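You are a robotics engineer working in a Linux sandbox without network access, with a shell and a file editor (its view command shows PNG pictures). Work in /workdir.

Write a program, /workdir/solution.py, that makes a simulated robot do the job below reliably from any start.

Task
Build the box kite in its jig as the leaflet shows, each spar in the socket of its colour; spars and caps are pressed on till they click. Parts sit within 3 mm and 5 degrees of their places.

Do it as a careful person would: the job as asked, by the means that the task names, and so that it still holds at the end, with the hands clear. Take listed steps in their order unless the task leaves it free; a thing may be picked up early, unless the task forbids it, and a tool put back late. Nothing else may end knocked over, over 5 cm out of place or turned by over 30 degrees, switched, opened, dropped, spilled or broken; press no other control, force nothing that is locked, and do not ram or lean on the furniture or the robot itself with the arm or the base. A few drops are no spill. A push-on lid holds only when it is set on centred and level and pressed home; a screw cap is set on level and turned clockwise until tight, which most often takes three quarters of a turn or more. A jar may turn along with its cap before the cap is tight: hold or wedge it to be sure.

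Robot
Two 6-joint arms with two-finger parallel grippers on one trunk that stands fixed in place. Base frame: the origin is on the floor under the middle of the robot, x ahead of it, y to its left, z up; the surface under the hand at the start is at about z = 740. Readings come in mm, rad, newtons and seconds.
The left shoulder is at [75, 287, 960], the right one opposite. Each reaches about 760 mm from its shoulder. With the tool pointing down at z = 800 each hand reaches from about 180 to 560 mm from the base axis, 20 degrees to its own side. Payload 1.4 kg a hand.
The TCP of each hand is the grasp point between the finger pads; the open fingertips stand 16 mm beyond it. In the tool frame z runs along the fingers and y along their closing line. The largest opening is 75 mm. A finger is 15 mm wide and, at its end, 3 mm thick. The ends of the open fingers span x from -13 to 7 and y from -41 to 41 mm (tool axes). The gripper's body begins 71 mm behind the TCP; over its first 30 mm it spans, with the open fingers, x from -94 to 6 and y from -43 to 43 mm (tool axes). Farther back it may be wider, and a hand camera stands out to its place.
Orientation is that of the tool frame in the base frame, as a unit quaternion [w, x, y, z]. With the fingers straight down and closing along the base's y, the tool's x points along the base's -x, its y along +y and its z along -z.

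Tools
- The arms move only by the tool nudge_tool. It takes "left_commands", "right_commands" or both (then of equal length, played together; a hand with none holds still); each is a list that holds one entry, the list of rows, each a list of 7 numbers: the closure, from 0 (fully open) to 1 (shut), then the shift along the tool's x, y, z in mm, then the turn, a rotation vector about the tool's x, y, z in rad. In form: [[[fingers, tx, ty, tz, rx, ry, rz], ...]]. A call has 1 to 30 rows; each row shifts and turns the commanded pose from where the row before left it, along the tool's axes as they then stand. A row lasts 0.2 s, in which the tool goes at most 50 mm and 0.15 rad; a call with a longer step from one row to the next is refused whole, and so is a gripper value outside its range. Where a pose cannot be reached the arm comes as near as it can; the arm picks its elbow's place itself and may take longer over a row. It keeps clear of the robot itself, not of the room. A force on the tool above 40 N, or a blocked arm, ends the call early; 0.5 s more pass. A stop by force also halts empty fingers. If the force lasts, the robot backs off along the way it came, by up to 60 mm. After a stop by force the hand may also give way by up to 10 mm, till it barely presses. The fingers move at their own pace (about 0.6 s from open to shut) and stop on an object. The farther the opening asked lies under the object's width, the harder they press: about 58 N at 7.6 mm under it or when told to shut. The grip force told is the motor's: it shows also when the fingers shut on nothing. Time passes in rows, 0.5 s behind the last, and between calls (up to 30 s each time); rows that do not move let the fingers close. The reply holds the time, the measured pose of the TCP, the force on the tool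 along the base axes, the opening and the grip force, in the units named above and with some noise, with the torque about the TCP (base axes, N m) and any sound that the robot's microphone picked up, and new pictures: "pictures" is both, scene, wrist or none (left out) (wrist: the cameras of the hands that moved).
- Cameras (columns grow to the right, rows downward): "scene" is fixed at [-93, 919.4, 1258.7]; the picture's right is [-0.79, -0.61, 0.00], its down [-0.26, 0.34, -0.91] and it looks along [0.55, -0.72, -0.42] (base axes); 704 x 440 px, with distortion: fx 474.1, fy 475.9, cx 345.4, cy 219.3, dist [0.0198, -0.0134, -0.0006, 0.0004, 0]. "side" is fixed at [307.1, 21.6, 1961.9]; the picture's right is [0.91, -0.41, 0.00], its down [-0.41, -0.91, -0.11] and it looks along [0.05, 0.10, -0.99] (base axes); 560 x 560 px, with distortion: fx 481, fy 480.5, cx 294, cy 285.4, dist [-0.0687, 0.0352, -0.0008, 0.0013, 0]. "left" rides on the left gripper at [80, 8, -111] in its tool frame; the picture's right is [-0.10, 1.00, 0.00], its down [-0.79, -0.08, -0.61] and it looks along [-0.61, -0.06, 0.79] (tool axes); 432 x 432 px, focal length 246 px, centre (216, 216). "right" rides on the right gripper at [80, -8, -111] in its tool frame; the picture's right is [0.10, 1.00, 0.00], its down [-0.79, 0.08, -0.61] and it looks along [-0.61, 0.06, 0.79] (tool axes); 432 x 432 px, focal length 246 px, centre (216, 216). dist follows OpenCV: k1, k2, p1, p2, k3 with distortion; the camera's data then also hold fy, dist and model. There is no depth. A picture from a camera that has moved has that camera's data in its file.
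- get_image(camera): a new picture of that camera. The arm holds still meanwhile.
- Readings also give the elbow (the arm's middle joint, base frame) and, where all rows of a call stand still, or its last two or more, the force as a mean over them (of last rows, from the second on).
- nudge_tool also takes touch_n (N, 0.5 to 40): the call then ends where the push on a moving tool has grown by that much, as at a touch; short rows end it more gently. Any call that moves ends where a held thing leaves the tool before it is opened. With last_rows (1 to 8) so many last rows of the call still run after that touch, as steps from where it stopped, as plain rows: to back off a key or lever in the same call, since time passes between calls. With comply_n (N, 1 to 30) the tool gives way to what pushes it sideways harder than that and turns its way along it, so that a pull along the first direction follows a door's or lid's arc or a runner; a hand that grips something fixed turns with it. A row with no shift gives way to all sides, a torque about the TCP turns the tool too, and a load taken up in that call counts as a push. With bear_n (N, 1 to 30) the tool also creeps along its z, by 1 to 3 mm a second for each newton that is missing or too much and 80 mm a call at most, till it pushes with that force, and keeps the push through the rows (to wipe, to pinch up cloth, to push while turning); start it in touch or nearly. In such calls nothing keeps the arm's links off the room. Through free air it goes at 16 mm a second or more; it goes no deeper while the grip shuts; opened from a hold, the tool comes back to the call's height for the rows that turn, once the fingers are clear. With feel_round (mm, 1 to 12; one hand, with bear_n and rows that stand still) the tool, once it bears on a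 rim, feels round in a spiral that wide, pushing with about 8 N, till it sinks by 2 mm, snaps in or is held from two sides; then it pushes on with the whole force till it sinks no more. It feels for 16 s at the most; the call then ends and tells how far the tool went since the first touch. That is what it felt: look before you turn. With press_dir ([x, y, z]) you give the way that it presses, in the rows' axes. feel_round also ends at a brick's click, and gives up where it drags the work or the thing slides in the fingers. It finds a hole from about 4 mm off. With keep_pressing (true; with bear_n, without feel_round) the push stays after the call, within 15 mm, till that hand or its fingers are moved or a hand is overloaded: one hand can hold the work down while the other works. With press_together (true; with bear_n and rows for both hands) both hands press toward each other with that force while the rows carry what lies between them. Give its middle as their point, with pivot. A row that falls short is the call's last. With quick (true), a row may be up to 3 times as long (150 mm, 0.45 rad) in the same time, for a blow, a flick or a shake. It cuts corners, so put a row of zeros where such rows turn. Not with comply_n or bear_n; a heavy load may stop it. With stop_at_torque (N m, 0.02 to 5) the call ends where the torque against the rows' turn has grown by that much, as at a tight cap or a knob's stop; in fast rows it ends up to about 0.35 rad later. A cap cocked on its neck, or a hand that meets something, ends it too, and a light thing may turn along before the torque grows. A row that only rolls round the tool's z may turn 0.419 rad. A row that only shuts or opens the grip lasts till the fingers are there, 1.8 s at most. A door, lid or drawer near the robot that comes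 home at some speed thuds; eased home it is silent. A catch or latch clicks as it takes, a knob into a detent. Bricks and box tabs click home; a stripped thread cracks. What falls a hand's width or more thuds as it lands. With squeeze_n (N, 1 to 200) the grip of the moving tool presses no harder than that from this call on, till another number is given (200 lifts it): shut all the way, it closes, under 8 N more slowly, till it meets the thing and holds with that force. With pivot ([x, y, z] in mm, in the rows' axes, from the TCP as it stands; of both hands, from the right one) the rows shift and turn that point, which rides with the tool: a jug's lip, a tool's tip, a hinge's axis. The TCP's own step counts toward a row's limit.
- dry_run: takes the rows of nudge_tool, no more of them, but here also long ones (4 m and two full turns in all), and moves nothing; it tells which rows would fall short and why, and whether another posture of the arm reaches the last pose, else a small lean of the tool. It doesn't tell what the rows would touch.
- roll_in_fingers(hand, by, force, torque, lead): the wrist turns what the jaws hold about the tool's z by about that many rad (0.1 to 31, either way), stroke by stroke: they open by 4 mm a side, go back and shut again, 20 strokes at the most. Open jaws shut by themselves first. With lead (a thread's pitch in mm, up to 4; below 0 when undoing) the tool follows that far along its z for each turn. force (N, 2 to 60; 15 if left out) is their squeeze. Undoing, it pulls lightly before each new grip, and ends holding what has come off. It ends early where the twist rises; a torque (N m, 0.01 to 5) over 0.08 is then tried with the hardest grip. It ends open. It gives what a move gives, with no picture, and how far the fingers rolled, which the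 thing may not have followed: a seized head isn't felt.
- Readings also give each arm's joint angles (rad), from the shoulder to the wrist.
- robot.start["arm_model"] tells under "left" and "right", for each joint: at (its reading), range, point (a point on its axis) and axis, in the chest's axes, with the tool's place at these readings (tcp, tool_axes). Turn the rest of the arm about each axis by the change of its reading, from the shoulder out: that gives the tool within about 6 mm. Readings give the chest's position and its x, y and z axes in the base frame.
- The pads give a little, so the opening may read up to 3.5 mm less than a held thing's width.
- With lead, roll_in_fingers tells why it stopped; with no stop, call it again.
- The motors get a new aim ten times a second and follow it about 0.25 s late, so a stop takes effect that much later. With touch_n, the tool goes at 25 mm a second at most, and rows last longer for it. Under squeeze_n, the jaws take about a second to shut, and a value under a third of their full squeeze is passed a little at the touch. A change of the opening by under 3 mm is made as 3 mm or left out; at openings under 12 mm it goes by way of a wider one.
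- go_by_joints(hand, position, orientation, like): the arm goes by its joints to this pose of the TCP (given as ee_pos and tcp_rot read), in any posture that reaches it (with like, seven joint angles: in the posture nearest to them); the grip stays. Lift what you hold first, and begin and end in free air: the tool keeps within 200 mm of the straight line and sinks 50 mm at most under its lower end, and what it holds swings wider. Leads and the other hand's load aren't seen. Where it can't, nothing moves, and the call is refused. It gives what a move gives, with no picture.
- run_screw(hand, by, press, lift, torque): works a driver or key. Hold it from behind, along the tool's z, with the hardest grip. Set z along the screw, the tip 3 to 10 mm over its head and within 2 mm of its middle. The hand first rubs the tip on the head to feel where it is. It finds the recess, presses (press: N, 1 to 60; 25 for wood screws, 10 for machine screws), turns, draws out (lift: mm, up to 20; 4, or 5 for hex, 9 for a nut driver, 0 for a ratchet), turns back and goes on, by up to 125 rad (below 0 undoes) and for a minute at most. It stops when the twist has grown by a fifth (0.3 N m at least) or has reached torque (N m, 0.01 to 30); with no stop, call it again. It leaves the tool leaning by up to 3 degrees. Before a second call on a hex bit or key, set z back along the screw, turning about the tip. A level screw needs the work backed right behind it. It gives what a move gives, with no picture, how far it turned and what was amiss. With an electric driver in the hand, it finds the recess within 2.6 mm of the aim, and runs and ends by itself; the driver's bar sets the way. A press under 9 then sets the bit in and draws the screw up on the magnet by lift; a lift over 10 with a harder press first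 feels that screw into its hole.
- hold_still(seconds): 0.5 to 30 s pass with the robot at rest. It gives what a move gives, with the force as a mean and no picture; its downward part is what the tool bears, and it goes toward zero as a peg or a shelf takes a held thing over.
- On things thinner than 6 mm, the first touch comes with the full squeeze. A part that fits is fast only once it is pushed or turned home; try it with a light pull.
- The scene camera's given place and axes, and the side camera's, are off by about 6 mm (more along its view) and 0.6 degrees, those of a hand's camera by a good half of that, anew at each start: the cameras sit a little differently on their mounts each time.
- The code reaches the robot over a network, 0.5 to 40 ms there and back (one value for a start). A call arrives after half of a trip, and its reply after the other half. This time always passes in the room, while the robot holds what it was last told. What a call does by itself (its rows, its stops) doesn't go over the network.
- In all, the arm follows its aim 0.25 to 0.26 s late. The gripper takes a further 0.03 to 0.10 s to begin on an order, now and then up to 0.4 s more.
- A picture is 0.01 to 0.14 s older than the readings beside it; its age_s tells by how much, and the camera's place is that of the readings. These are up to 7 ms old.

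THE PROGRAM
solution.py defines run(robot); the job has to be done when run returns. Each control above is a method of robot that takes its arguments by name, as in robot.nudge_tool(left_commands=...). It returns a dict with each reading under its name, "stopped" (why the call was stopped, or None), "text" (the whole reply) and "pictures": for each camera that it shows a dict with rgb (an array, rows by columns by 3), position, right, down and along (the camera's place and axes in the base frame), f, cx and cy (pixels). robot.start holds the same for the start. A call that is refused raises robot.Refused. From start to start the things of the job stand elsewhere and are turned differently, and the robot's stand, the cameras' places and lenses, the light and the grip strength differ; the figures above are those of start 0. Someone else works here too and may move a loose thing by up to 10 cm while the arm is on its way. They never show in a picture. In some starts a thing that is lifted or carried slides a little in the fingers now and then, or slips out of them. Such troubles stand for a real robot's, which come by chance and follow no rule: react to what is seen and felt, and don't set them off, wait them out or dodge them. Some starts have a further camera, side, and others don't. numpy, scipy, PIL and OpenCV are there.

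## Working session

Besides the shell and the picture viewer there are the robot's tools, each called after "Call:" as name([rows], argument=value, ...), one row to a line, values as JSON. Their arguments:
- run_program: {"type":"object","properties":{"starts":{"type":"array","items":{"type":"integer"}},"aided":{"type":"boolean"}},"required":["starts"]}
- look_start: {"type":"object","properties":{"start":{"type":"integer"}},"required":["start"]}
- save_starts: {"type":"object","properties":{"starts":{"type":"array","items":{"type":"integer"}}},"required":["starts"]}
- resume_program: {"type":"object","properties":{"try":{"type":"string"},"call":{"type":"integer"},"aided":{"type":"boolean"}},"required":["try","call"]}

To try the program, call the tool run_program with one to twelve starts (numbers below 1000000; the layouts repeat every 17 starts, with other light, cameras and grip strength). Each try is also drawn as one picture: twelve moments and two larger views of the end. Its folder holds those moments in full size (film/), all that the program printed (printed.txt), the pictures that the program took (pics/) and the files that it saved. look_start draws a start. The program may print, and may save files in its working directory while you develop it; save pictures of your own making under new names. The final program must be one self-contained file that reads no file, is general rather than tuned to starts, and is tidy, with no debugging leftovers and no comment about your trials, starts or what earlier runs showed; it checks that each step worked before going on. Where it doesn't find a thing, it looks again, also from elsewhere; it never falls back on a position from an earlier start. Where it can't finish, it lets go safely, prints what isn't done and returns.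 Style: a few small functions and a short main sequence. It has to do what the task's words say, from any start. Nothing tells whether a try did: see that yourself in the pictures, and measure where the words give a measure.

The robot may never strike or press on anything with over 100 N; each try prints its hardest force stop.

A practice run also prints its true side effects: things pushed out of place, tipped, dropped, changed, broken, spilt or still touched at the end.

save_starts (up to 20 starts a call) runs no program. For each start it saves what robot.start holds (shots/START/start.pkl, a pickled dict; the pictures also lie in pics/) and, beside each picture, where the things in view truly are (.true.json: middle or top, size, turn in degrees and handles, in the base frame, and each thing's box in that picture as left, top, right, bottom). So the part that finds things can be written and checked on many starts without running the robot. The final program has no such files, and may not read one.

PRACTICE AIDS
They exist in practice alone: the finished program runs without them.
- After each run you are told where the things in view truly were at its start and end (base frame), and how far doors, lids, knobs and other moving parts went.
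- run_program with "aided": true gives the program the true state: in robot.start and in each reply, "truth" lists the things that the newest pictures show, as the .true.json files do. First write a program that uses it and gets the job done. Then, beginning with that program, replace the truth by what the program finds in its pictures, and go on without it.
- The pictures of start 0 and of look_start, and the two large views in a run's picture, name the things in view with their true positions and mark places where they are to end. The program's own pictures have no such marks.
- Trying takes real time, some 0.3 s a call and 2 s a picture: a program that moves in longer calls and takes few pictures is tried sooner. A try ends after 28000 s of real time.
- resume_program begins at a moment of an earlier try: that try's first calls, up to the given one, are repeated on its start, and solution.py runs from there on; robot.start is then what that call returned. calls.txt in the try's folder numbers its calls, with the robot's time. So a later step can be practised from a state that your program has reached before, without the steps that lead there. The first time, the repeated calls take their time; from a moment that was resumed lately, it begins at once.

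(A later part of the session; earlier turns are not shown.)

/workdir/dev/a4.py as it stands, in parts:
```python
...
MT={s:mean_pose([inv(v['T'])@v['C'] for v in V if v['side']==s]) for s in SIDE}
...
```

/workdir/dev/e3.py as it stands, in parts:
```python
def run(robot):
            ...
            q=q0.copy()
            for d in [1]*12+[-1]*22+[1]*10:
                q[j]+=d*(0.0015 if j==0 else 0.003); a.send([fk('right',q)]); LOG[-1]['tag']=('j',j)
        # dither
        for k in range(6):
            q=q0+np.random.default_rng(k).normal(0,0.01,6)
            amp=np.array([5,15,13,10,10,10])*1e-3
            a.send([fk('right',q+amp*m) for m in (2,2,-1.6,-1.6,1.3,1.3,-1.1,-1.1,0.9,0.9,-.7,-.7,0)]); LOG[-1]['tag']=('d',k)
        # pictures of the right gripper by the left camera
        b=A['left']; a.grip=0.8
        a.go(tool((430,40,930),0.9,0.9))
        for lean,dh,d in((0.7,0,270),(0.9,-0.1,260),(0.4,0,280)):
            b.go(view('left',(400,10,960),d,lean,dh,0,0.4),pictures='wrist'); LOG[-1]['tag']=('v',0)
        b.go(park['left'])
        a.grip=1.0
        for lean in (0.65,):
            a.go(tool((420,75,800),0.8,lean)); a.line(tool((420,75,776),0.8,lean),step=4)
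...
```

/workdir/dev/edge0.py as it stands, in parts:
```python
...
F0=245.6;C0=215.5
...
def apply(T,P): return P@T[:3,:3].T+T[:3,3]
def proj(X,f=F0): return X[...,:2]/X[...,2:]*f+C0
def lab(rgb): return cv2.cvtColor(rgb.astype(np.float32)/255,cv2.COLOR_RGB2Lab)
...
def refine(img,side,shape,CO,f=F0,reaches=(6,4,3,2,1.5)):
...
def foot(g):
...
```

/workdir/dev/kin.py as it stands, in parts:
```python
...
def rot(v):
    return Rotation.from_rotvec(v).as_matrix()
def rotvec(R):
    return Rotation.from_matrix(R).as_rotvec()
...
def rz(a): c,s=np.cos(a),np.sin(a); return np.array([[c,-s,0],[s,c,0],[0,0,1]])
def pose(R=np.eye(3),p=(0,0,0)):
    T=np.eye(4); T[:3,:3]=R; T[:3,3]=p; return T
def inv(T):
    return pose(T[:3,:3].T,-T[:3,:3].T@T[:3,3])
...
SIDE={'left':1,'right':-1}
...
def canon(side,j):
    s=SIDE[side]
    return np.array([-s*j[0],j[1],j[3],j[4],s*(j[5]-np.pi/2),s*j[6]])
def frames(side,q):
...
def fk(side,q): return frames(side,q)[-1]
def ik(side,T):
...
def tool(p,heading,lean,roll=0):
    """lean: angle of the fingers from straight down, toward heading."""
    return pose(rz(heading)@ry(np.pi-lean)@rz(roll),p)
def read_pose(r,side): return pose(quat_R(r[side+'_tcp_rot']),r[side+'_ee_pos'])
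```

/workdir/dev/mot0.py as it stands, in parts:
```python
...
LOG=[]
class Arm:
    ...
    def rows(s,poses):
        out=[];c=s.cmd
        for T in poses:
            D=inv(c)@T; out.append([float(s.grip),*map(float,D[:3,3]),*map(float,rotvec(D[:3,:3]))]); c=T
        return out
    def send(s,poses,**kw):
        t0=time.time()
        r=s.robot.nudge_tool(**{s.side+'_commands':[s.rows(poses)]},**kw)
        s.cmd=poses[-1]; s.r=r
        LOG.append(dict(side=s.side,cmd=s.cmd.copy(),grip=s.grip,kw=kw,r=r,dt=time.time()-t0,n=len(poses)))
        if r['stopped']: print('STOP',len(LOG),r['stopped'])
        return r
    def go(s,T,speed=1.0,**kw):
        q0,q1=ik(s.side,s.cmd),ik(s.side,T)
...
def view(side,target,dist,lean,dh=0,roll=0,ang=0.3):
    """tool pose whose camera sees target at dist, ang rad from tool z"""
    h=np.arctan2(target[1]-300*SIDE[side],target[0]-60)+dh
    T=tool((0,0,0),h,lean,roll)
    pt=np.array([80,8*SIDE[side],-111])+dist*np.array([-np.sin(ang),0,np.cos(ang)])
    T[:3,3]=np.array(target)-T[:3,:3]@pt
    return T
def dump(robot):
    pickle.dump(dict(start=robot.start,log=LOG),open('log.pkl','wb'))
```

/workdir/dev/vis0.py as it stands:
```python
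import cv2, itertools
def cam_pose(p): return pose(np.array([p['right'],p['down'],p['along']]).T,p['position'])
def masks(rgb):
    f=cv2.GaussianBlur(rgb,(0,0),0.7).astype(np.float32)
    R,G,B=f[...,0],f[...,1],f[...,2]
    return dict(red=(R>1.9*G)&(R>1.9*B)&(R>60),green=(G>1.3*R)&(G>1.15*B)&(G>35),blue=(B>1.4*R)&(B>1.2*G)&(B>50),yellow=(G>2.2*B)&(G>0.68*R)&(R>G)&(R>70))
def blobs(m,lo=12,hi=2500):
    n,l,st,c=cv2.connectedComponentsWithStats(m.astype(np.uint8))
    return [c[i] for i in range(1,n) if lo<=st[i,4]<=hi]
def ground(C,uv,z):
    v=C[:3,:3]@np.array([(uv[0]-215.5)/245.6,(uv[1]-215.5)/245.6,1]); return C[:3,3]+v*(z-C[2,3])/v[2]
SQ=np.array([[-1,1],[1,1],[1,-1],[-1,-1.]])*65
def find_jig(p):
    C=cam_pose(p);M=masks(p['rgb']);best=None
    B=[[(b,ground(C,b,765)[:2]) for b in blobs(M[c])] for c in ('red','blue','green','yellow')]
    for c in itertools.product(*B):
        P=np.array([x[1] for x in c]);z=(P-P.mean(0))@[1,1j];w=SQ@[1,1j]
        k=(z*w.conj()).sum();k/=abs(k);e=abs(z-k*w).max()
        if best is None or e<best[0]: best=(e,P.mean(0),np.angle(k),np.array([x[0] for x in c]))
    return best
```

```bash
cd /workdir/dev && cat > a7.py <<'E'
from kin import *
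import pickle,sys
np.set_printoptions(precision=0,suppress=True,linewidth=250)
L=pickle.load(open(sys.argv[1],'rb'))['log']
q0=ik('right',tool((450,60,960),0.74,0.95))
for j in range(6):
    W=[l for l in L if l.get('tag')==('j',j)]
    if j<2: print('cmd',' '.join('%3.0f'%((ik('right',l['cmd'])-q0)[j]*1000) for l in W))
    print('J%d '%j,' '.join('%3.0f'%((canon('right',l['r']['right_joint angles'])-q0)[j]*1000) for l in W))
E
python3 a7.py ../runs/006_start17/log.pkl; python3 -c "import matplotlib; print(matplotlib.__version__)"
```

```text
cmd   1   3   4   6   7   9  10  12  13  15  16  18  16  15  13  12  10   9   7   6   4   3   1   0  -1  -3  -4  -6  -7  -9 -10 -12 -13 -15 -13 -12 -10  -9  -7  -6  -4  -3  -1   0
J0   -2  -2   0   2   2   3   3   7   7   9  10  12  12  12  10  10   9   9   7   7   7   7   7   5   0  -2  -2  -2  -7  -7  -7 -10 -10 -10 -10 -10  -9  -9  -7  -9  -7  -5  -5  -3
cmd   3   6   9  12  15  18  21  24  27  30  33  36  33  30  27  24  21  18  15  12   9   6   3  -0  -3  -6  -9 -12 -15 -18 -21 -24 -27 -30 -27 -24 -21 -18 -15 -12  -9  -6  -3  -0
J1   -9  -8  -3  -3   1   3   4  11  13  20  22  24  24  24  24  24  22  22  22  22  22  22  22  13  13  10  10   3  -1  -1  -3  -9  -9 -16 -16 -16 -16 -16 -16 -16 -15 -15 -15 -15
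J2    5   5   5   9  17  17  17  21  28  31  35  35  35  35  33  26  26  26  26  26  24  17  16  14   9   2  -0  -0  -0  -4  -5  -7 -12 -18 -18 -18 -18 -18 -18 -12 -12 -11  -9  -2
J3   -4  -4  -4   6   6   6  15  15  15  24  24  24  24  24  24  22  22  22  13  13  13  13   6   6   3   4   3   3 -13 -13 -16 -16 -20 -20 -20 -22 -22 -22 -20 -20 -20  -9  -9  -9
J4    3   5   3   7   7   7  14  14  14  19  19  23  23  21  23  21  21  21  17  17   9   9   9  10   3   3  -2  -2  -7  -7 -11 -11 -16 -21 -21 -21 -23 -23 -23 -14 -16 -16 -12 -12
J5    2   2   2   6   6   7  11  11  21  21  21  21  21  21  21  21  20  20  20  16  16  16   9  11  11   4   4  -3  -3  -6 -10 -17 -17 -17 -17 -17 -17 -15 -17 -17 -12 -12  -8  -8Traceback (most recent call last):
  File "<string>", line 1, in <module>
    import matplotlib; print(matplotlib.__version__)
    ^^^^^^^^^^^^^^^^^
ModuleNotFoundError: No module named 'matplotlib'
```

```bash
cd /workdir/dev && python3 - <<'E'
s=open('e3.py').read()
i=s.index("        for j in range(6):");k=s.index("        # pictures of")
s=s[:i]+'''        rng=np.random.default_rng(0)
        amp=np.array([5,13,11,9,8,8])*1e-3
        for k in range(10):
            q=q0+rng.normal(0,0.01,6); sg=np.array([1,1,-1,-1,-1,1])
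            a.send([fk('right',q+amp*sg*m) for m in (2,2,-1.6,-1.6,1.3,1.3,-1.1,-1.1,0.9,0.9,-.7,-.7,0)]); LOG[-1]['tag']=('d',q)
        for n in (2,4,10):
          for k in range(10):
            p=T0[:3,3]+rng.normal(0,2,3)
            Q=[ik('right',tool(p+[0,0,25*(1-i/n)],0.74,0.95)) for i in range(n+1)]
            f=amp*np.clip((Q[-1]-Q[0])/0.005,-1,1)
            a.send([fk('right',Q[0]-f)]*2+[fk('right',q+f) for q in Q]); LOG[-1]['tag']=('a%d'%n,Q[-1])
        for n in (1,2,4):
          for k in range(10):
            q=q0+rng.normal(0,0.005,6); sg=np.array([1,1,-1,1,-1,1])
            a.send([fk('right',q-amp*sg*3)]*2+[fk('right',q+amp*sg*(-3+4*(i+1)/n)) for i in range(n)]); LOG[-1]['tag']=('b%d'%n,q)
        qc=q0.copy()
        for k in range(8):
            q=q0+rng.normal(0,0.01,6)
            for it in range(5):
                e=q-canon('right',a.r['right_joint angles'])
                a.send([fk('right',q+amp*np.clip(e/0.002,-1,1))]); LOG[-1]['tag']=('c%d'%it,q)
'''+s[k:]
open('e3.py','w').write(s)
E
cat kin.py mot0.py e3.py > ../solution.py
```

```text
(no output)
```

Call:
run_program(starts=[17], aided=true)

```text
start 17: the program crashed; ended at 103 s after 43 calls; force stops 0; side effects: none; picture: runs/007_start17/film.png
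truly, at the start (base frame, mm): spacer tube middle [444.0, -102.0, 778.0], turned -95.0 degrees; spacer tube middle [441.0, -145.0, 778.0], turned -95.0 degrees; spacer tube middle [437.0, -189.0, 778.0], turned -95.0 degrees; spacer tube middle [434.0, -233.0, 778.0], turned -95.0 degrees; red sail cell middle [329.0, 305.0, 777.0], turned -99.0 degrees; yellow sail cell middle [519.0, 346.0, 777.0], turned -92.0 degrees; head cross middle [321.0, 513.0, 748.0], turned 114.0 degrees; red long spar middle [572.0, -100.0, 876.0], turned -66.0 degrees; end cap middle [261.0, 37.0, 748.0], turned 165.0 degrees; yellow long spar middle [608.0, -181.0, 876.0], turned -66.0 degrees; end cap middle [298.0, 88.0, 748.0], turned 56.0 degrees; green long spar middle [554.0, -60.0, 876.0], turned -66.0 degrees; end cap middle [366.0, -19.0, 749.0], turned 63.0 degrees; blue long spar middle [590.0, -140.0, 876.0], turned -66.0 degrees; end cap middle [258.0, 141.0, 749.0], turned 45.0 degrees; red rung middle [326.0, -448.0, 782.0], turned -90.0 degrees
truly, at the end (base frame, mm): spacer tube middle [444.0, -102.0, 778.0], turned -95.0 degrees; spacer tube middle [441.0, -145.0, 778.0], turned -95.0 degrees; spacer tube middle [437.0, -189.0, 778.0], turned -95.0 degrees; spacer tube middle [434.0, -233.0, 778.0], turned -95.0 degrees; red sail cell middle [329.0, 305.0, 777.0], turned -99.0 degrees; yellow sail cell middle [519.0, 346.0, 777.0], turned -92.0 degrees; head cross middle [321.0, 513.0, 748.0], turned 114.0 degrees; red long spar middle [572.0, -100.0, 876.0], turned -66.0 degrees; end cap middle [261.0, 37.0, 748.0], turned 165.0 degrees; yellow long spar middle [608.0, -181.0, 876.0], turned -66.0 degrees; end cap middle [298.0, 88.0, 748.0], turned 56.0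 degrees; green long spar middle [554.0, -60.0, 876.0], turned -66.0 degrees; end cap middle [366.0, -19.0, 749.0], turned 63.0 degrees; blue long spar middle [590.0, -140.0, 876.0], turned -66.0 degrees; end cap middle [258.0, 141.0, 749.0], turned 45.0 degrees; foot cross middle [420.0, 115.0, 759.0], turned -90.0 degrees
Traceback (most recent call last):
  File "solution.py", line 117, in run
    a.send([fk('right',Q[0]-f)]*2+[fk('right',q+f) for q in Q]); LOG[-1]['tag']=('a%d'%n,Q[-1])
    ~~~~~~^^^^^^^^^^^^^^^^^^^^^^^^^^^^^^^^^^^^^^^^^^^^^^^^^^^^^
  File "solution.py", line 66, in send
    r=s.robot.nudge_tool(**{s.side+'_commands':[s.rows(poses)]},**kw)
Refused: row 1 steps farther than a row can; nothing moved
```

```bash
cd /workdir/dev && cat > a7.py <<'E'
from kin import *
import pickle,sys
AX=np.array([[0,0,1],[0,1,0],[0,1,0],[0,1,0],[-1,0,0],[0,0,-1.]])
def jac(side,q):
    F=frames(side,q);return np.array([np.r_[np.cross(F[j][:3,:3]@AX[j],F[6][:3,3]-F[j][:3,3])/1000,F[j][:3,:3]@AX[j]] for j in range(6)]).T
np.set_printoptions(precision=1,suppress=True,linewidth=250)
L=pickle.load(open(sys.argv[1],'rb'))['log']
for t in 'd a2 a4 a10 b1 b2 b4 c0 c1 c2 c4'.split():
    W=[l for l in L if l.get('tag',[0])[0]==t][1:]
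    E=np.array([np.r_[(canon('right',l['r']['right_joint angles'])-l['tag'][1])*1000,l['r']['right_ee_pos']-fk('right',l['tag'][1])[:3,3]] for l in W])
    print(t,'mean',E.mean(0),'sd',E.std(0))
for l in L:
    if l.get('tag',[0])[0]=='p':
        r=l['r'];q=canon('right',r['right_joint angles'])
        print(l['cmd'][2,3].round(),r['right_ee_pos'],r['right_mean force'],'dq',(q-ik('right',l['cmd']))*1000,'tau',jac('right',q).T@np.r_[r['right_mean force'],r['right_wrist_torque']],r['stopped'])
from PIL import Image
W=Image.new('RGB',(648*3,648))
for i,l in enumerate([l for l in L if l.get('tag',[0])[0]=='v']):
    if l['r']['pictures']: W.paste(Image.fromarray(l['r']['pictures']['left']['rgb']).rotate(180).resize((648,648),Image.BICUBIC),(648*i,0))
W.save('../pics/z.png')
E
python3 a7.py ../runs/007_start17/log.pkl
```

```text
d mean [-1.6  1.   2.8  1.9  1.3  1.3 -0.2 -1.1 -2.4] sd [1.5 2.6 3.3 3.8 2.4 1.6 0.7 0.7 1.4]
a2 mean [-0.9 -0.8  7.4 -3.  -1.6  1.6 -0.2 -1.2 -2.3] sd [3.1 3.2 4.2 5.2 3.3 2.8 1.2 1.  0.7]
a4 mean [ 0.9  4.7  1.3 -0.9 -2.8 -0.2 -0.   0.1 -2.8] sd [2.5 2.5 4.4 3.9 3.1 2.2 0.6 0.8 0.5]
a10 mean [ 0.7  0.2 -5.1  9.4 -1.7 -0.8 -0.4  0.1  0.3] sd [2.  2.5 2.4 4.3 2.8 1.6 0.5 0.6 1.2]
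b1 mean nan sd nan
b2 mean nan sd nan
b4 mean nan sd nan
c0 mean nan sd nan
c1 mean nan sd nan
c2 mean nan sd nan
c4 mean nan sd nan/workdir/dev/a7.py:11: RuntimeWarning: Mean of empty slice.
  print(t,'mean',E.mean(0),'sd',E.std(0))
numpy/_core/_methods.py:144: RuntimeWarning: invalid value encountered in scalar divide
  ret = ret.dtype.type(ret / rcount)
numpy/_core/_methods.py:222: RuntimeWarning: Degrees of freedom <= 0 for slice
  ret = _var(a, axis=axis, dtype=dtype, out=out, ddof=ddof,
numpy/_core/_methods.py:180: RuntimeWarning: invalid value encountered in divide
  arrmean = um.true_divide(arrmean, div, out=arrmean,
numpy/_core/_methods.py:214: RuntimeWarning: invalid value encountered in scalar divide
  ret = ret.dtype.type(ret / rcount)
```

View /workdir/pics/z.png

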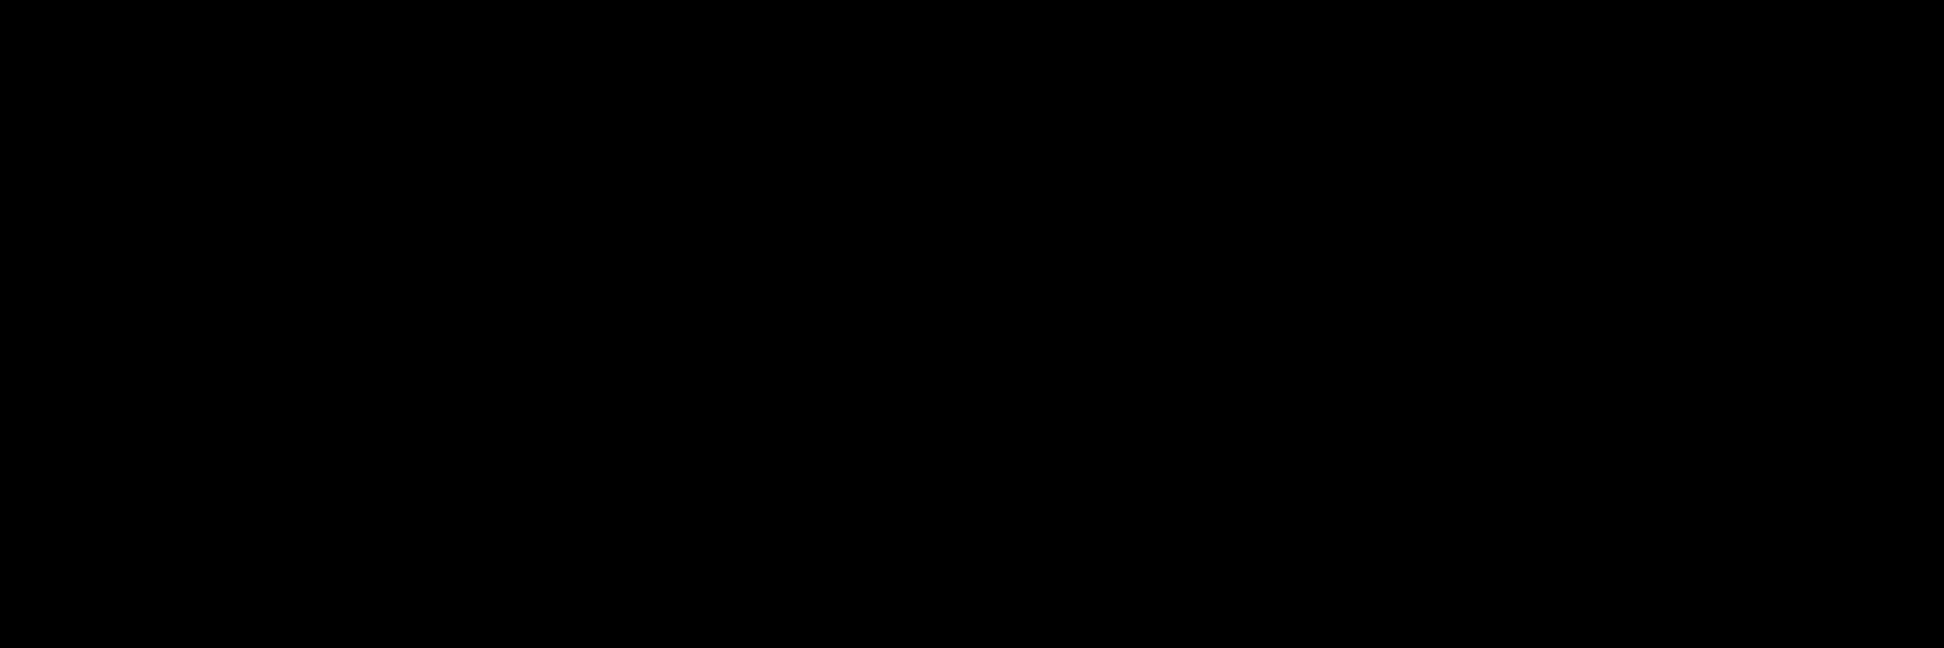

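```bash
cd /workdir/dev && python3 - <<'E'
s=open('mot0.py').read()
s=s.replace("""D=inv(c)@T; out.append([float(s.grip),*map(float,D[:3,3]),*map(float,rotvec(D[:3,:3]))]); c=T""","""D=inv(c)@T; out.append([float(s.grip),*map(float,D[:3,3]),*map(float,rotvec(D[:3,:3]))]); c=T""")
s=s.replace("        t0=time.time()\n","""        t0=time.time()
        P=[];c=s.cmd
        for T in poses:
            D=inv(c)@T;w=rotvec(D[:3,:3]);n=int(max(1,np.ceil(np.linalg.norm(D[:3,3])/48),np.ceil(np.linalg.norm(w)/0.14)))
            P+=[c@pose(rot(w*(i+1)/n),D[:3,3]*(i+1)/n) for i in range(n)];c=T
        poses=P
""")
open('mot0.py','w').write(s)
s=open('e3.py').read()
s=s.replace("for n in (2,4,10):","for n in (6,):").replace("a2","a6")
open('e3.py','w').write(s)
E
sed -i 's/d a2 a4 a10/d a6/' a7.py; cat kin.py mot0.py e3.py > ../solution.py
```

```text
(no output)
```

Call:
run_program(starts=[17], aided=true)

```text
start 17: the program ran to its end; ended at 174 s after 117 calls; force stops 0; side effects: none; picture: runs/008_start17/film.png
truly, at the start (base frame, mm): spacer tube middle [444.0, -102.0, 778.0], turned -95.0 degrees; spacer tube middle [441.0, -145.0, 778.0], turned -95.0 degrees; spacer tube middle [437.0, -189.0, 778.0], turned -95.0 degrees; spacer tube middle [434.0, -233.0, 778.0], turned -95.0 degrees; red sail cell middle [329.0, 305.0, 777.0], turned -99.0 degrees; yellow sail cell middle [519.0, 346.0, 777.0], turned -92.0 degrees; head cross middle [321.0, 513.0, 748.0], turned 114.0 degrees; red long spar middle [572.0, -100.0, 876.0], turned -66.0 degrees; end cap middle [261.0, 37.0, 748.0], turned 165.0 degrees; yellow long spar middle [608.0, -181.0, 876.0], turned -66.0 degrees; end cap middle [298.0, 88.0, 748.0], turned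 56.0 degrees; green long spar middle [554.0, -60.0, 876.0], turned -66.0 degrees; end cap middle [366.0, -19.0, 749.0], turned 63.0 degrees; blue long spar middle [590.0, -140.0, 876.0], turned -66.0 degrees; end cap middle [258.0, 141.0, 749.0], turned 45.0 degrees; red rung middle [326.0, -448.0, 782.0], turned -90.0 degrees
truly, at the end (base frame, mm): spacer tube middle [444.0, -102.0, 778.0], turned -95.0 degrees; spacer tube middle [441.0, -145.0, 778.0], turned -95.0 degrees; spacer tube middle [437.0, -189.0, 778.0], turned -95.0 degrees; spacer tube middle [434.0, -233.0, 778.0], turned -95.0 degrees; red sail cell middle [329.0, 305.0, 777.0], turned -99.0 degrees; yellow sail cell middle [519.0, 346.0, 777.0], turned -92.0 degrees; head cross middle [321.0, 513.0, 748.0], turned 114.0 degrees; red long spar middle [572.0, -100.0, 876.0], turned -66.0 degrees; end cap middle [261.0, 37.0, 748.0], turned 165.0 degrees; yellow long spar middle [608.0, -181.0, 876.0], turned -66.0 degrees; end cap middle [298.0, 88.0, 748.0], turned 56.0 degrees; green long spar middle [554.0, -60.0, 876.0], turned -66.0 degrees; end cap middle [366.0, -19.0, 749.0], turned 63.0 degrees; blue long spar middle [590.0, -140.0, 876.0], turned -66.0 degrees; end cap middle [258.0, 141.0, 749.0], turned 45.0 degrees; foot cross middle [420.0, 115.0, 759.0], turned -90.0 degrees
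```

```bash
cd /workdir/dev && python3 a7.py ../runs/008_start17/log.pkl
```

```text
d mean [-1.4  0.8  3.3  0.1  1.2  0.5 -0.1 -0.8 -1.9] sd [2.  1.8 2.6 3.  1.6 2.  0.7 0.7 0.7]
a6 mean [-0.7  1.8  3.1  0.4 -0.1  0.3 -0.2 -0.8 -2.4] sd [2.8 3.  5.6 5.4 2.4 2.1 1.2 0.9 0.6]
b1 mean [-0.9 -0.8  2.5 -2.1  0.   2.7  0.3 -0.5 -0.5] sd [1.7 1.8 4.6 4.6 1.9 1.6 0.8 0.7 1.2]
b2 mean [-0.7  0.8 -0.  -0.9  0.6  1.4  0.5 -0.1 -0.3] sd [0.7 2.9 2.7 2.8 1.6 2.5 0.6 0.5 1.1]
b4 mean [-0.8 -0.3  2.6 -0.1  0.2  1.4 -0.1 -0.6 -0.9] sd [1.4 2.  3.1 2.5 2.3 2.1 0.5 0.3 0.4]
c0 mean [-1.1  1.5  5.2 -0.8 -0.   0.2 -0.6 -0.8 -3.1] sd [1.5 3.1 2.6 5.7 3.1 2.6 0.3 1.  1.2]
c1 mean [ 1.6  2.6  0.7  3.2 -0.   1.1 -1.   0.2 -2.3] sd [1.6 1.4 3.4 4.2 3.  1.7 0.8 0.8 0.7]
c2 mean [-0.5  1.2 -0.7  2.4  3.  -1.1 -0.2 -0.1 -1. ] sd [2.1 2.1 1.1 1.6 3.5 1.7 0.6 0.8 0.8]
c4 mean [-0.5  1.5  0.3  1.4  2.6 -0.5 -0.2 -0.1 -1.2] sd [3.1 1.3 1.4 5.1 2.9 1.2 1.1 1.  0.6]
773.0 [422.6, 76.1, 781.1] [0.81, -0.25, 1.88] dq [ -3.6 -15.3  -4.9  10.6   3.8   5.3] tau [-0.4 -1.  -0.7 -0.3 -0.1  0. ] None
770.0 [422.2, 75.5, 777.9] [0.46, -0.39, 1.77] dq [ -3.6 -17.3  -3.3  10.9   3.8   5.3] tau [-0.2 -0.9 -0.6 -0.2 -0.   0.1] None
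767.0 [422.3, 75.9, 775.4] [0.28, -0.29, 1.86] dq [ -3.6 -17.4  -4.5  12.2   3.8   5.3] tau [-0.2 -0.9 -0.5 -0.1 -0.   0.1] None
764.0 [422.4, 76.0, 772.4] [0.53, -0.28, 2.15] dq [ -1.6 -17.5  -5.5  13.5   3.8   5.3] tau [-0.3 -1.1 -0.7 -0.2 -0.1  0.1] None
761.0 [422.4, 76.1, 768.5] [0.19, -0.68, 1.93] dq [ -1.6 -14.8  -6.4  12.6   3.8   5.3] tau [-0.2 -0.9 -0.4 -0.1 -0.   0.1] None
758.0 [422.7, 76.2, 766.3] [-0.32, -1.14, 2.41] dq [ -1.6 -16.1  -7.2  13.7   3.8   5.3] tau [-0.2 -1.  -0.3  0.  -0.   0.1] None
755.0 [422.7, 76.3, 766.2] [-1.79, -2.27, 4.58] dq [ -1.6 -23.5  -7.9  19.7   3.8   5.3] tau [-0.1 -1.8 -0.4  0.1 -0.1  0.1] None
752.0 [422.7, 76.3, 766.0] [-1.5, -2.24, 6.22] dq [ -1.6 -30.9  -6.4  27.7   3.8   3.3] tau [-0.2 -2.6 -1.  -0.1 -0.1  0.1] None
749.0 [422.7, 76.3, 765.9] [-1.66, -2.93, 7.27] dq [ -1.6 -37.4  -6.8  34.6   3.8   3.3] tau [-0.4 -2.9 -1.  -0.  -0.1  0.1] None
746.0 [422.6, 76.5, 766.0] [-3.75, -4.6, 9.83] dq [ -1.6 -45.   -7.   40.4   3.8   3.3] tau [-0.2 -3.9 -0.9  0.1 -0.1  0.1] None
743.0 [422.6, 76.5, 765.9] [-4.49, -5.29, 10.48] dq [ -1.6 -52.7  -7.1  48.2   3.8   3.3] tau [-0.2 -3.9 -0.6  0.4 -0.   0. ] None
740.0 [422.5, 76.6, 765.8] [-4.76, -5.73, 11.99] dq [ -1.6 -60.4  -7.1  55.9   1.8   3.3] tau [-0.2 -4.5 -0.9  0.3 -0.   0.1] None
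737.0 [422.5, 76.6, 765.6] [-5.77, -6.98, 13.9] dq [ -1.6 -68.2  -6.9  63.5   1.8   3.3] tau [-0.3 -5.3 -1.   0.4 -0.   0.1] None
734.0 [422.5, 76.7, 765.5] [-7.25, -8.03, 15.33] dq [ -1.6 -74.   -6.6  71.    1.8   3.3] tau [-0.1 -5.6 -0.7  0.6 -0.   0.1] None
731.0 [422.7, 76.7, 765.2] [-8.07, -8.75, 16.83] dq [ -1.6 -81.9  -6.2  78.5   1.8   3.3] tau [-0.1 -6.2 -0.8  0.7 -0.1  0. ] None
728.0 [422.7, 76.7, 765.1] [-9.22, -9.97, 18.42] dq [ -1.6 -89.9  -5.6  85.9   1.8   3.3] tau [-0.1 -6.6 -0.6  0.9 -0.   0. ] None
```

View /workdir/pics/z.png

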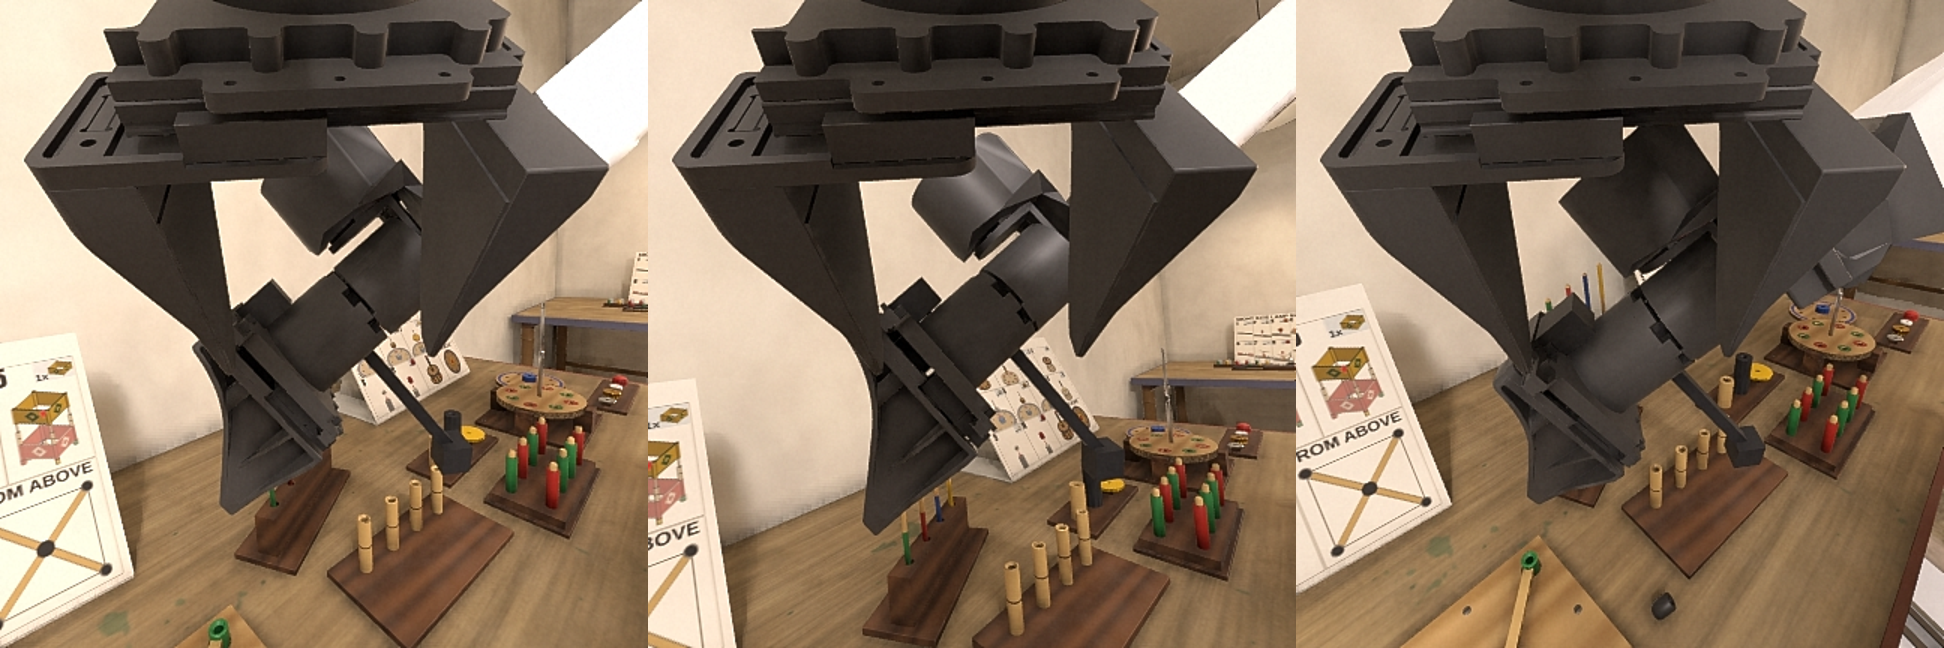

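```bash
cd /workdir
cd dev && cat > e4.py <<'E'
def run(robot):
    A={s:Arm(robot,s) for s in SIDE}
    park={s:tool((300,430*SIDE[s],1040),0.5*SIDE[s],0.2) for s in SIDE}
    try:
        for s in SIDE: A[s].go(park[s])
        a=A['left']
        T0=view('left',(420,115,765),240,0.35); a.go(T0); q0=ik('left',T0)
        for j in (0,1,4):
            q=q0.copy()
            for d in [1]*9+[-1]*15+[1]*10:
                q[j]+=d*(0.0015 if j==0 else 0.003); a.send([fk('left',q)],pictures='wrist'); LOG[-1]['tag']=('j',j)
        def shot(side,tg,*args):
            T=view(side,tg,*args)
            r=A[side].go(T,pictures='wrist')
            if r is None: return
            LOG[-1]['tag']=('v',0)
            if 'out of reach' in r['text']: A[side].cmd=read_pose(r,side)
        a.go(tool((380,200,960),-.3,.3))
        for tg in((329,305,790),(519,346,790),(321,513,750)):
            for lean,dh,d in ((0,0,280),(0.1,.7,260),(.1,-.7,260),(.45,.5,330),(.45,-.4,330)):
                shot('left',tg,d,lean,dh,0,0.35)
        a.go(park['left'])
        for lean,dh,d in ((0,0,240),(0.1,.7,220),(.1,-.7,220),(.45,.5,220),(.45,-.4,220),(0,0,170)):
            shot('right',(440,-165,800),d,lean,dh,0,0.35)
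        A['right'].go(tool((420,-200,950),.3,.6))
        for z in (800,900,990):
          for lean,dh,d in ((.6,0,230),(0.7,.6,200),(.7,-.5,200)):
            shot('right',(580,-120,z),d,lean-(.3 if z==800 else 0),dh,0,0.5)
    finally:
        dump(robot)
E
cat kin.py mot0.py e4.py > ../solution.py
```

```text
(no output)
```

Call:
run_program(starts=[17], aided=true)

```text
start 17: the program ran to its end; ended at 164 s after 137 calls; force stops 0; side effects: none; picture: runs/009_start17/film.png
truly, at the start (base frame, mm): spacer tube middle [444.0, -102.0, 778.0], turned -95.0 degrees; spacer tube middle [441.0, -145.0, 778.0], turned -95.0 degrees; spacer tube middle [437.0, -189.0, 778.0], turned -95.0 degrees; spacer tube middle [434.0, -233.0, 778.0], turned -95.0 degrees; red sail cell middle [329.0, 305.0, 777.0], turned -99.0 degrees; yellow sail cell middle [519.0, 346.0, 777.0], turned -92.0 degrees; head cross middle [321.0, 513.0, 748.0], turned 114.0 degrees; red long spar middle [572.0, -100.0, 876.0], turned -66.0 degrees; end cap middle [261.0, 37.0, 748.0], turned 165.0 degrees; yellow long spar middle [608.0, -181.0, 876.0], turned -66.0 degrees; end cap middle [298.0, 88.0, 748.0], turned 56.0 degrees; green long spar middle [554.0, -60.0, 876.0], turned -66.0 degrees; end cap middle [366.0, -19.0, 749.0], turned 63.0 degrees; blue long spar middle [590.0, -140.0, 876.0], turned -66.0 degrees; end cap middle [258.0, 141.0, 749.0], turned 45.0 degrees; red rung middle [326.0, -448.0, 782.0], turned -90.0 degrees
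truly, at the end (base frame, mm): spacer tube middle [444.0, -102.0, 778.0], turned -95.0 degrees; spacer tube middle [441.0, -145.0, 778.0], turned -95.0 degrees; spacer tube middle [437.0, -189.0, 778.0], turned -95.0 degrees; spacer tube middle [434.0, -233.0, 778.0], turned -95.0 degrees; red sail cell middle [329.0, 305.0, 777.0], turned -99.0 degrees; yellow sail cell middle [519.0, 346.0, 777.0], turned -92.0 degrees; head cross middle [321.0, 513.0, 748.0], turned 114.0 degrees; red long spar middle [554.0, -102.0, 881.0], turned -66.0 degrees; end cap middle [261.0, 37.0, 748.0], turned 165.0 degrees; yellow long spar middle [622.0, -159.0, 878.0], turned -61.0 degrees; end cap middle [298.0, 88.0, 748.0], turned 56.0 degrees; green long spar middle [521.0, -71.0, 883.0], turned -114.0 degrees; end cap middle [366.0, -19.0, 749.0], turned 63.0 degrees; blue long spar middle [601.0, -77.0, 788.0], turned -58.0 degrees; end cap middle [258.0, 141.0, 749.0], turned 45.0 degrees; spar stand middle [562.0, -115.0, 772.0], turned -40.0 degrees
unreachable [503.8661662  336.44324538 942.0243596 ] None
```

```bash
cd /workdir/dev && cat > a8.py <<'E'
from a4 import *
exec(open('vis0.py').read())
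from PIL import Image
L=pickle.load(open('../runs/009_start17/log.pkl','rb'))['log']
S=foot([65,8.33,10.45,-1.8,4.83,-10.1,-4,90.15,-14.6]);CO=None;O=None
for j in (0,1,4):
    out=[]
    for l in [l for l in L if l.get('tag')==('j',j)]:
        p=l['r']['pictures']['left']
        if CO is None:
            b=find_jig(p);K=np.array([[F0,0,C0],[0,F0,C0],[0,0,1]]);CO=inv(cam_pose(p))@pose(rz(b[2]),(*b[1],770))
            ok,rv,tv=cv2.solvePnP(np.c_[SQ,np.full(4,-6.)],b[3],K,None,rotvec(CO[:3,:3]).reshape(3,1).copy(),CO[:3,3].reshape(3,1).copy(),True)
            CO=refine(lab(p['rgb']),'left',S,pose(rot(rv[:,0]),tv[:,0]))[0]
        CO=refine(lab(p['rgb']),'left',S,CO,reaches=(3,2,1.5,1.5))[0]
        if O is None: O=cam_pose(p)@CO
        qr=ik('left',cam_pose(p)@inv(MT['left']))
        Fj=frames('left',qr)[j];ax=Fj[:3,:3]@[[0,0,1],[0,1,0],0,0,[-1,0,0]][j]
        X=apply(O,np.c_[SQ,np.zeros(4)]);u0=proj(apply(inv(cam_pose(p)),X));u1=proj(apply(inv(cam_pose(p)),X-1e-3*np.cross(ax,X-Fj[:3,3])));u=proj(apply(CO,np.c_[SQ,np.zeros(4)]))
        out.append((ik('left',l['cmd'])[j]*1000,qr[j]*1000,((u-u0)*(u1-u0)).sum()/((u1-u0)**2).sum()))
    o=np.array(out);print('J',j)
    for n,v in (('cmd ',o[:,0]-o[0,1]),('read',o[:,1]-o[0,1]),('t-r ',o[:,2])): print(n,' '.join('%4.1f'%x for x in v))
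W=Image.new('RGB',(432*5,432*3))
V=[l for l in L if l.get('tag',[0])[0]=='v']
for i,k in enumerate([0,3,5,7,9,12,14,17,19,20,21,23,24,26,27]):
    l=V[k];W.paste(Image.fromarray(l['r']['pictures'][l['side']]['rgb']).rotate(180),(432*(i%5),432*(i//5)))
W.save('../pics/z.png')
print({(t['name'],tuple(t['size']),tuple(t['foot_top_z'])) for l in L for t in l['r'].get('truth',[]) if 'stand' in t['name'] or 'board' in t['name'] or 'leaf' in t['name']})
E
python3 a8.py
```

```text
J 0
cmd  -6.7 -5.2 -3.7 -2.2 -0.7  0.8  2.3  3.8  5.3  3.8  2.3  0.8 -0.7 -2.2 -3.7 -5.2 -6.7 -8.2 -9.7 -11.2 -12.7 -14.2 -15.7 -17.2 -15.7 -14.2 -12.7 -11.2 -9.7 -8.2 -6.7 -5.2 -3.7 -2.2
read  0.0  0.0  0.8  0.7  0.7  3.5  3.1  3.1  4.1  4.1  4.1  2.7  1.9  0.8 -0.3 -0.6 -0.6 -2.8 -5.0 -6.5 -8.9 -8.9 -11.2 -14.4 -13.9 -13.5 -13.9 -11.3 -11.9 -11.3 -9.7 -9.4 -9.2 -7.4
t-r  -0.0  0.2 -1.0 -0.7 -0.5 -3.4 -3.4 -3.0 -3.9 -4.0 -3.7 -1.6 -0.8  0.5  2.2  2.6  2.3  2.9  3.8  5.4  6.5  7.0  7.5  8.2  7.5  7.0  6.8  3.7  4.9  4.6  3.2  2.7  2.1  1.4
J 1
cmd   6.8  9.8 12.8 15.8 18.8 21.8 24.8 27.8 30.8 27.8 24.8 21.8 18.8 15.8 12.8  9.8  6.8  3.8  0.8 -2.2 -5.2 -8.2 -11.2 -14.2 -11.2 -8.2 -5.2 -2.2  0.8  3.8  6.8  9.8 12.8 15.8
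read  0.0  1.2  1.4  1.9 10.1 13.8 13.9 15.2 15.2 15.2 15.8 15.5 15.1 14.8 14.9 15.1 14.2 14.5 14.5 14.6 11.3 11.1  5.4  5.1  5.0  5.6  5.3  5.7  5.8  5.6  5.7  5.7  6.0  6.7
t-r  -7.7 -7.5 -8.5 -13.4 -15.0 -17.2 -16.7 -16.8 -16.7 -16.7 -16.3 -16.1 -15.8 -15.7 -15.9 -15.8 -13.9 -13.8 -12.7 -13.2 -12.5 -12.4 -4.3 -3.8 -3.8 -4.1 -3.4 -3.6 -11.7 -12.0 -12.8 -13.0 -13.1 -14.1
J 4
cmd   4.3  7.3 10.3 13.3 16.3 19.3 22.3 25.3 28.3 25.3 22.3 19.3 16.3 13.3 10.3  7.3  4.3  1.3 -1.7 -4.7 -7.7 -10.7 -13.7 -16.7 -13.7 -10.7 -7.7 -4.7 -1.7  1.3  4.3  7.3 10.3 13.3
read  0.0  0.0  4.6  4.5  4.3  8.3 15.4 16.0 19.8 19.3 20.0 14.9 14.8 14.9 12.8 12.8 13.3  4.7  5.3  5.1 -6.2 -6.4 -6.4 -6.4 -6.4 -6.5 -6.6 -6.5 -1.0 -1.5 -1.6  3.3  3.2  3.1
t-r   6.2  6.5  5.1  5.0  3.9  6.1  0.3  1.7 -0.2  2.1  8.0  7.3  7.2  8.5  9.7 10.1 12.6 12.7 11.9 16.0 28.8 26.0 26.8 27.0 27.1 26.0 25.1 25.0 26.5 23.1 20.2 18.3 18.7 17.3
{('spar stand', (200.0, 80.0, 56.0), (800.0, 867.0)), ('spar stand', (200.0, 80.0, 56.0), (740.0, 807.0)), ('leaflet', (420.0, 193.0, 265.0), (740.0, 1005.0)), ('parts board', (200.0, 110.0, 24.0), (740.0, 764.0)), ('spar stand', (200.0, 80.0, 56.0), (740.0, 799.0)), ('spar stand', (200.0, 80.0, 56.0), (740.0, 805.0))}
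```

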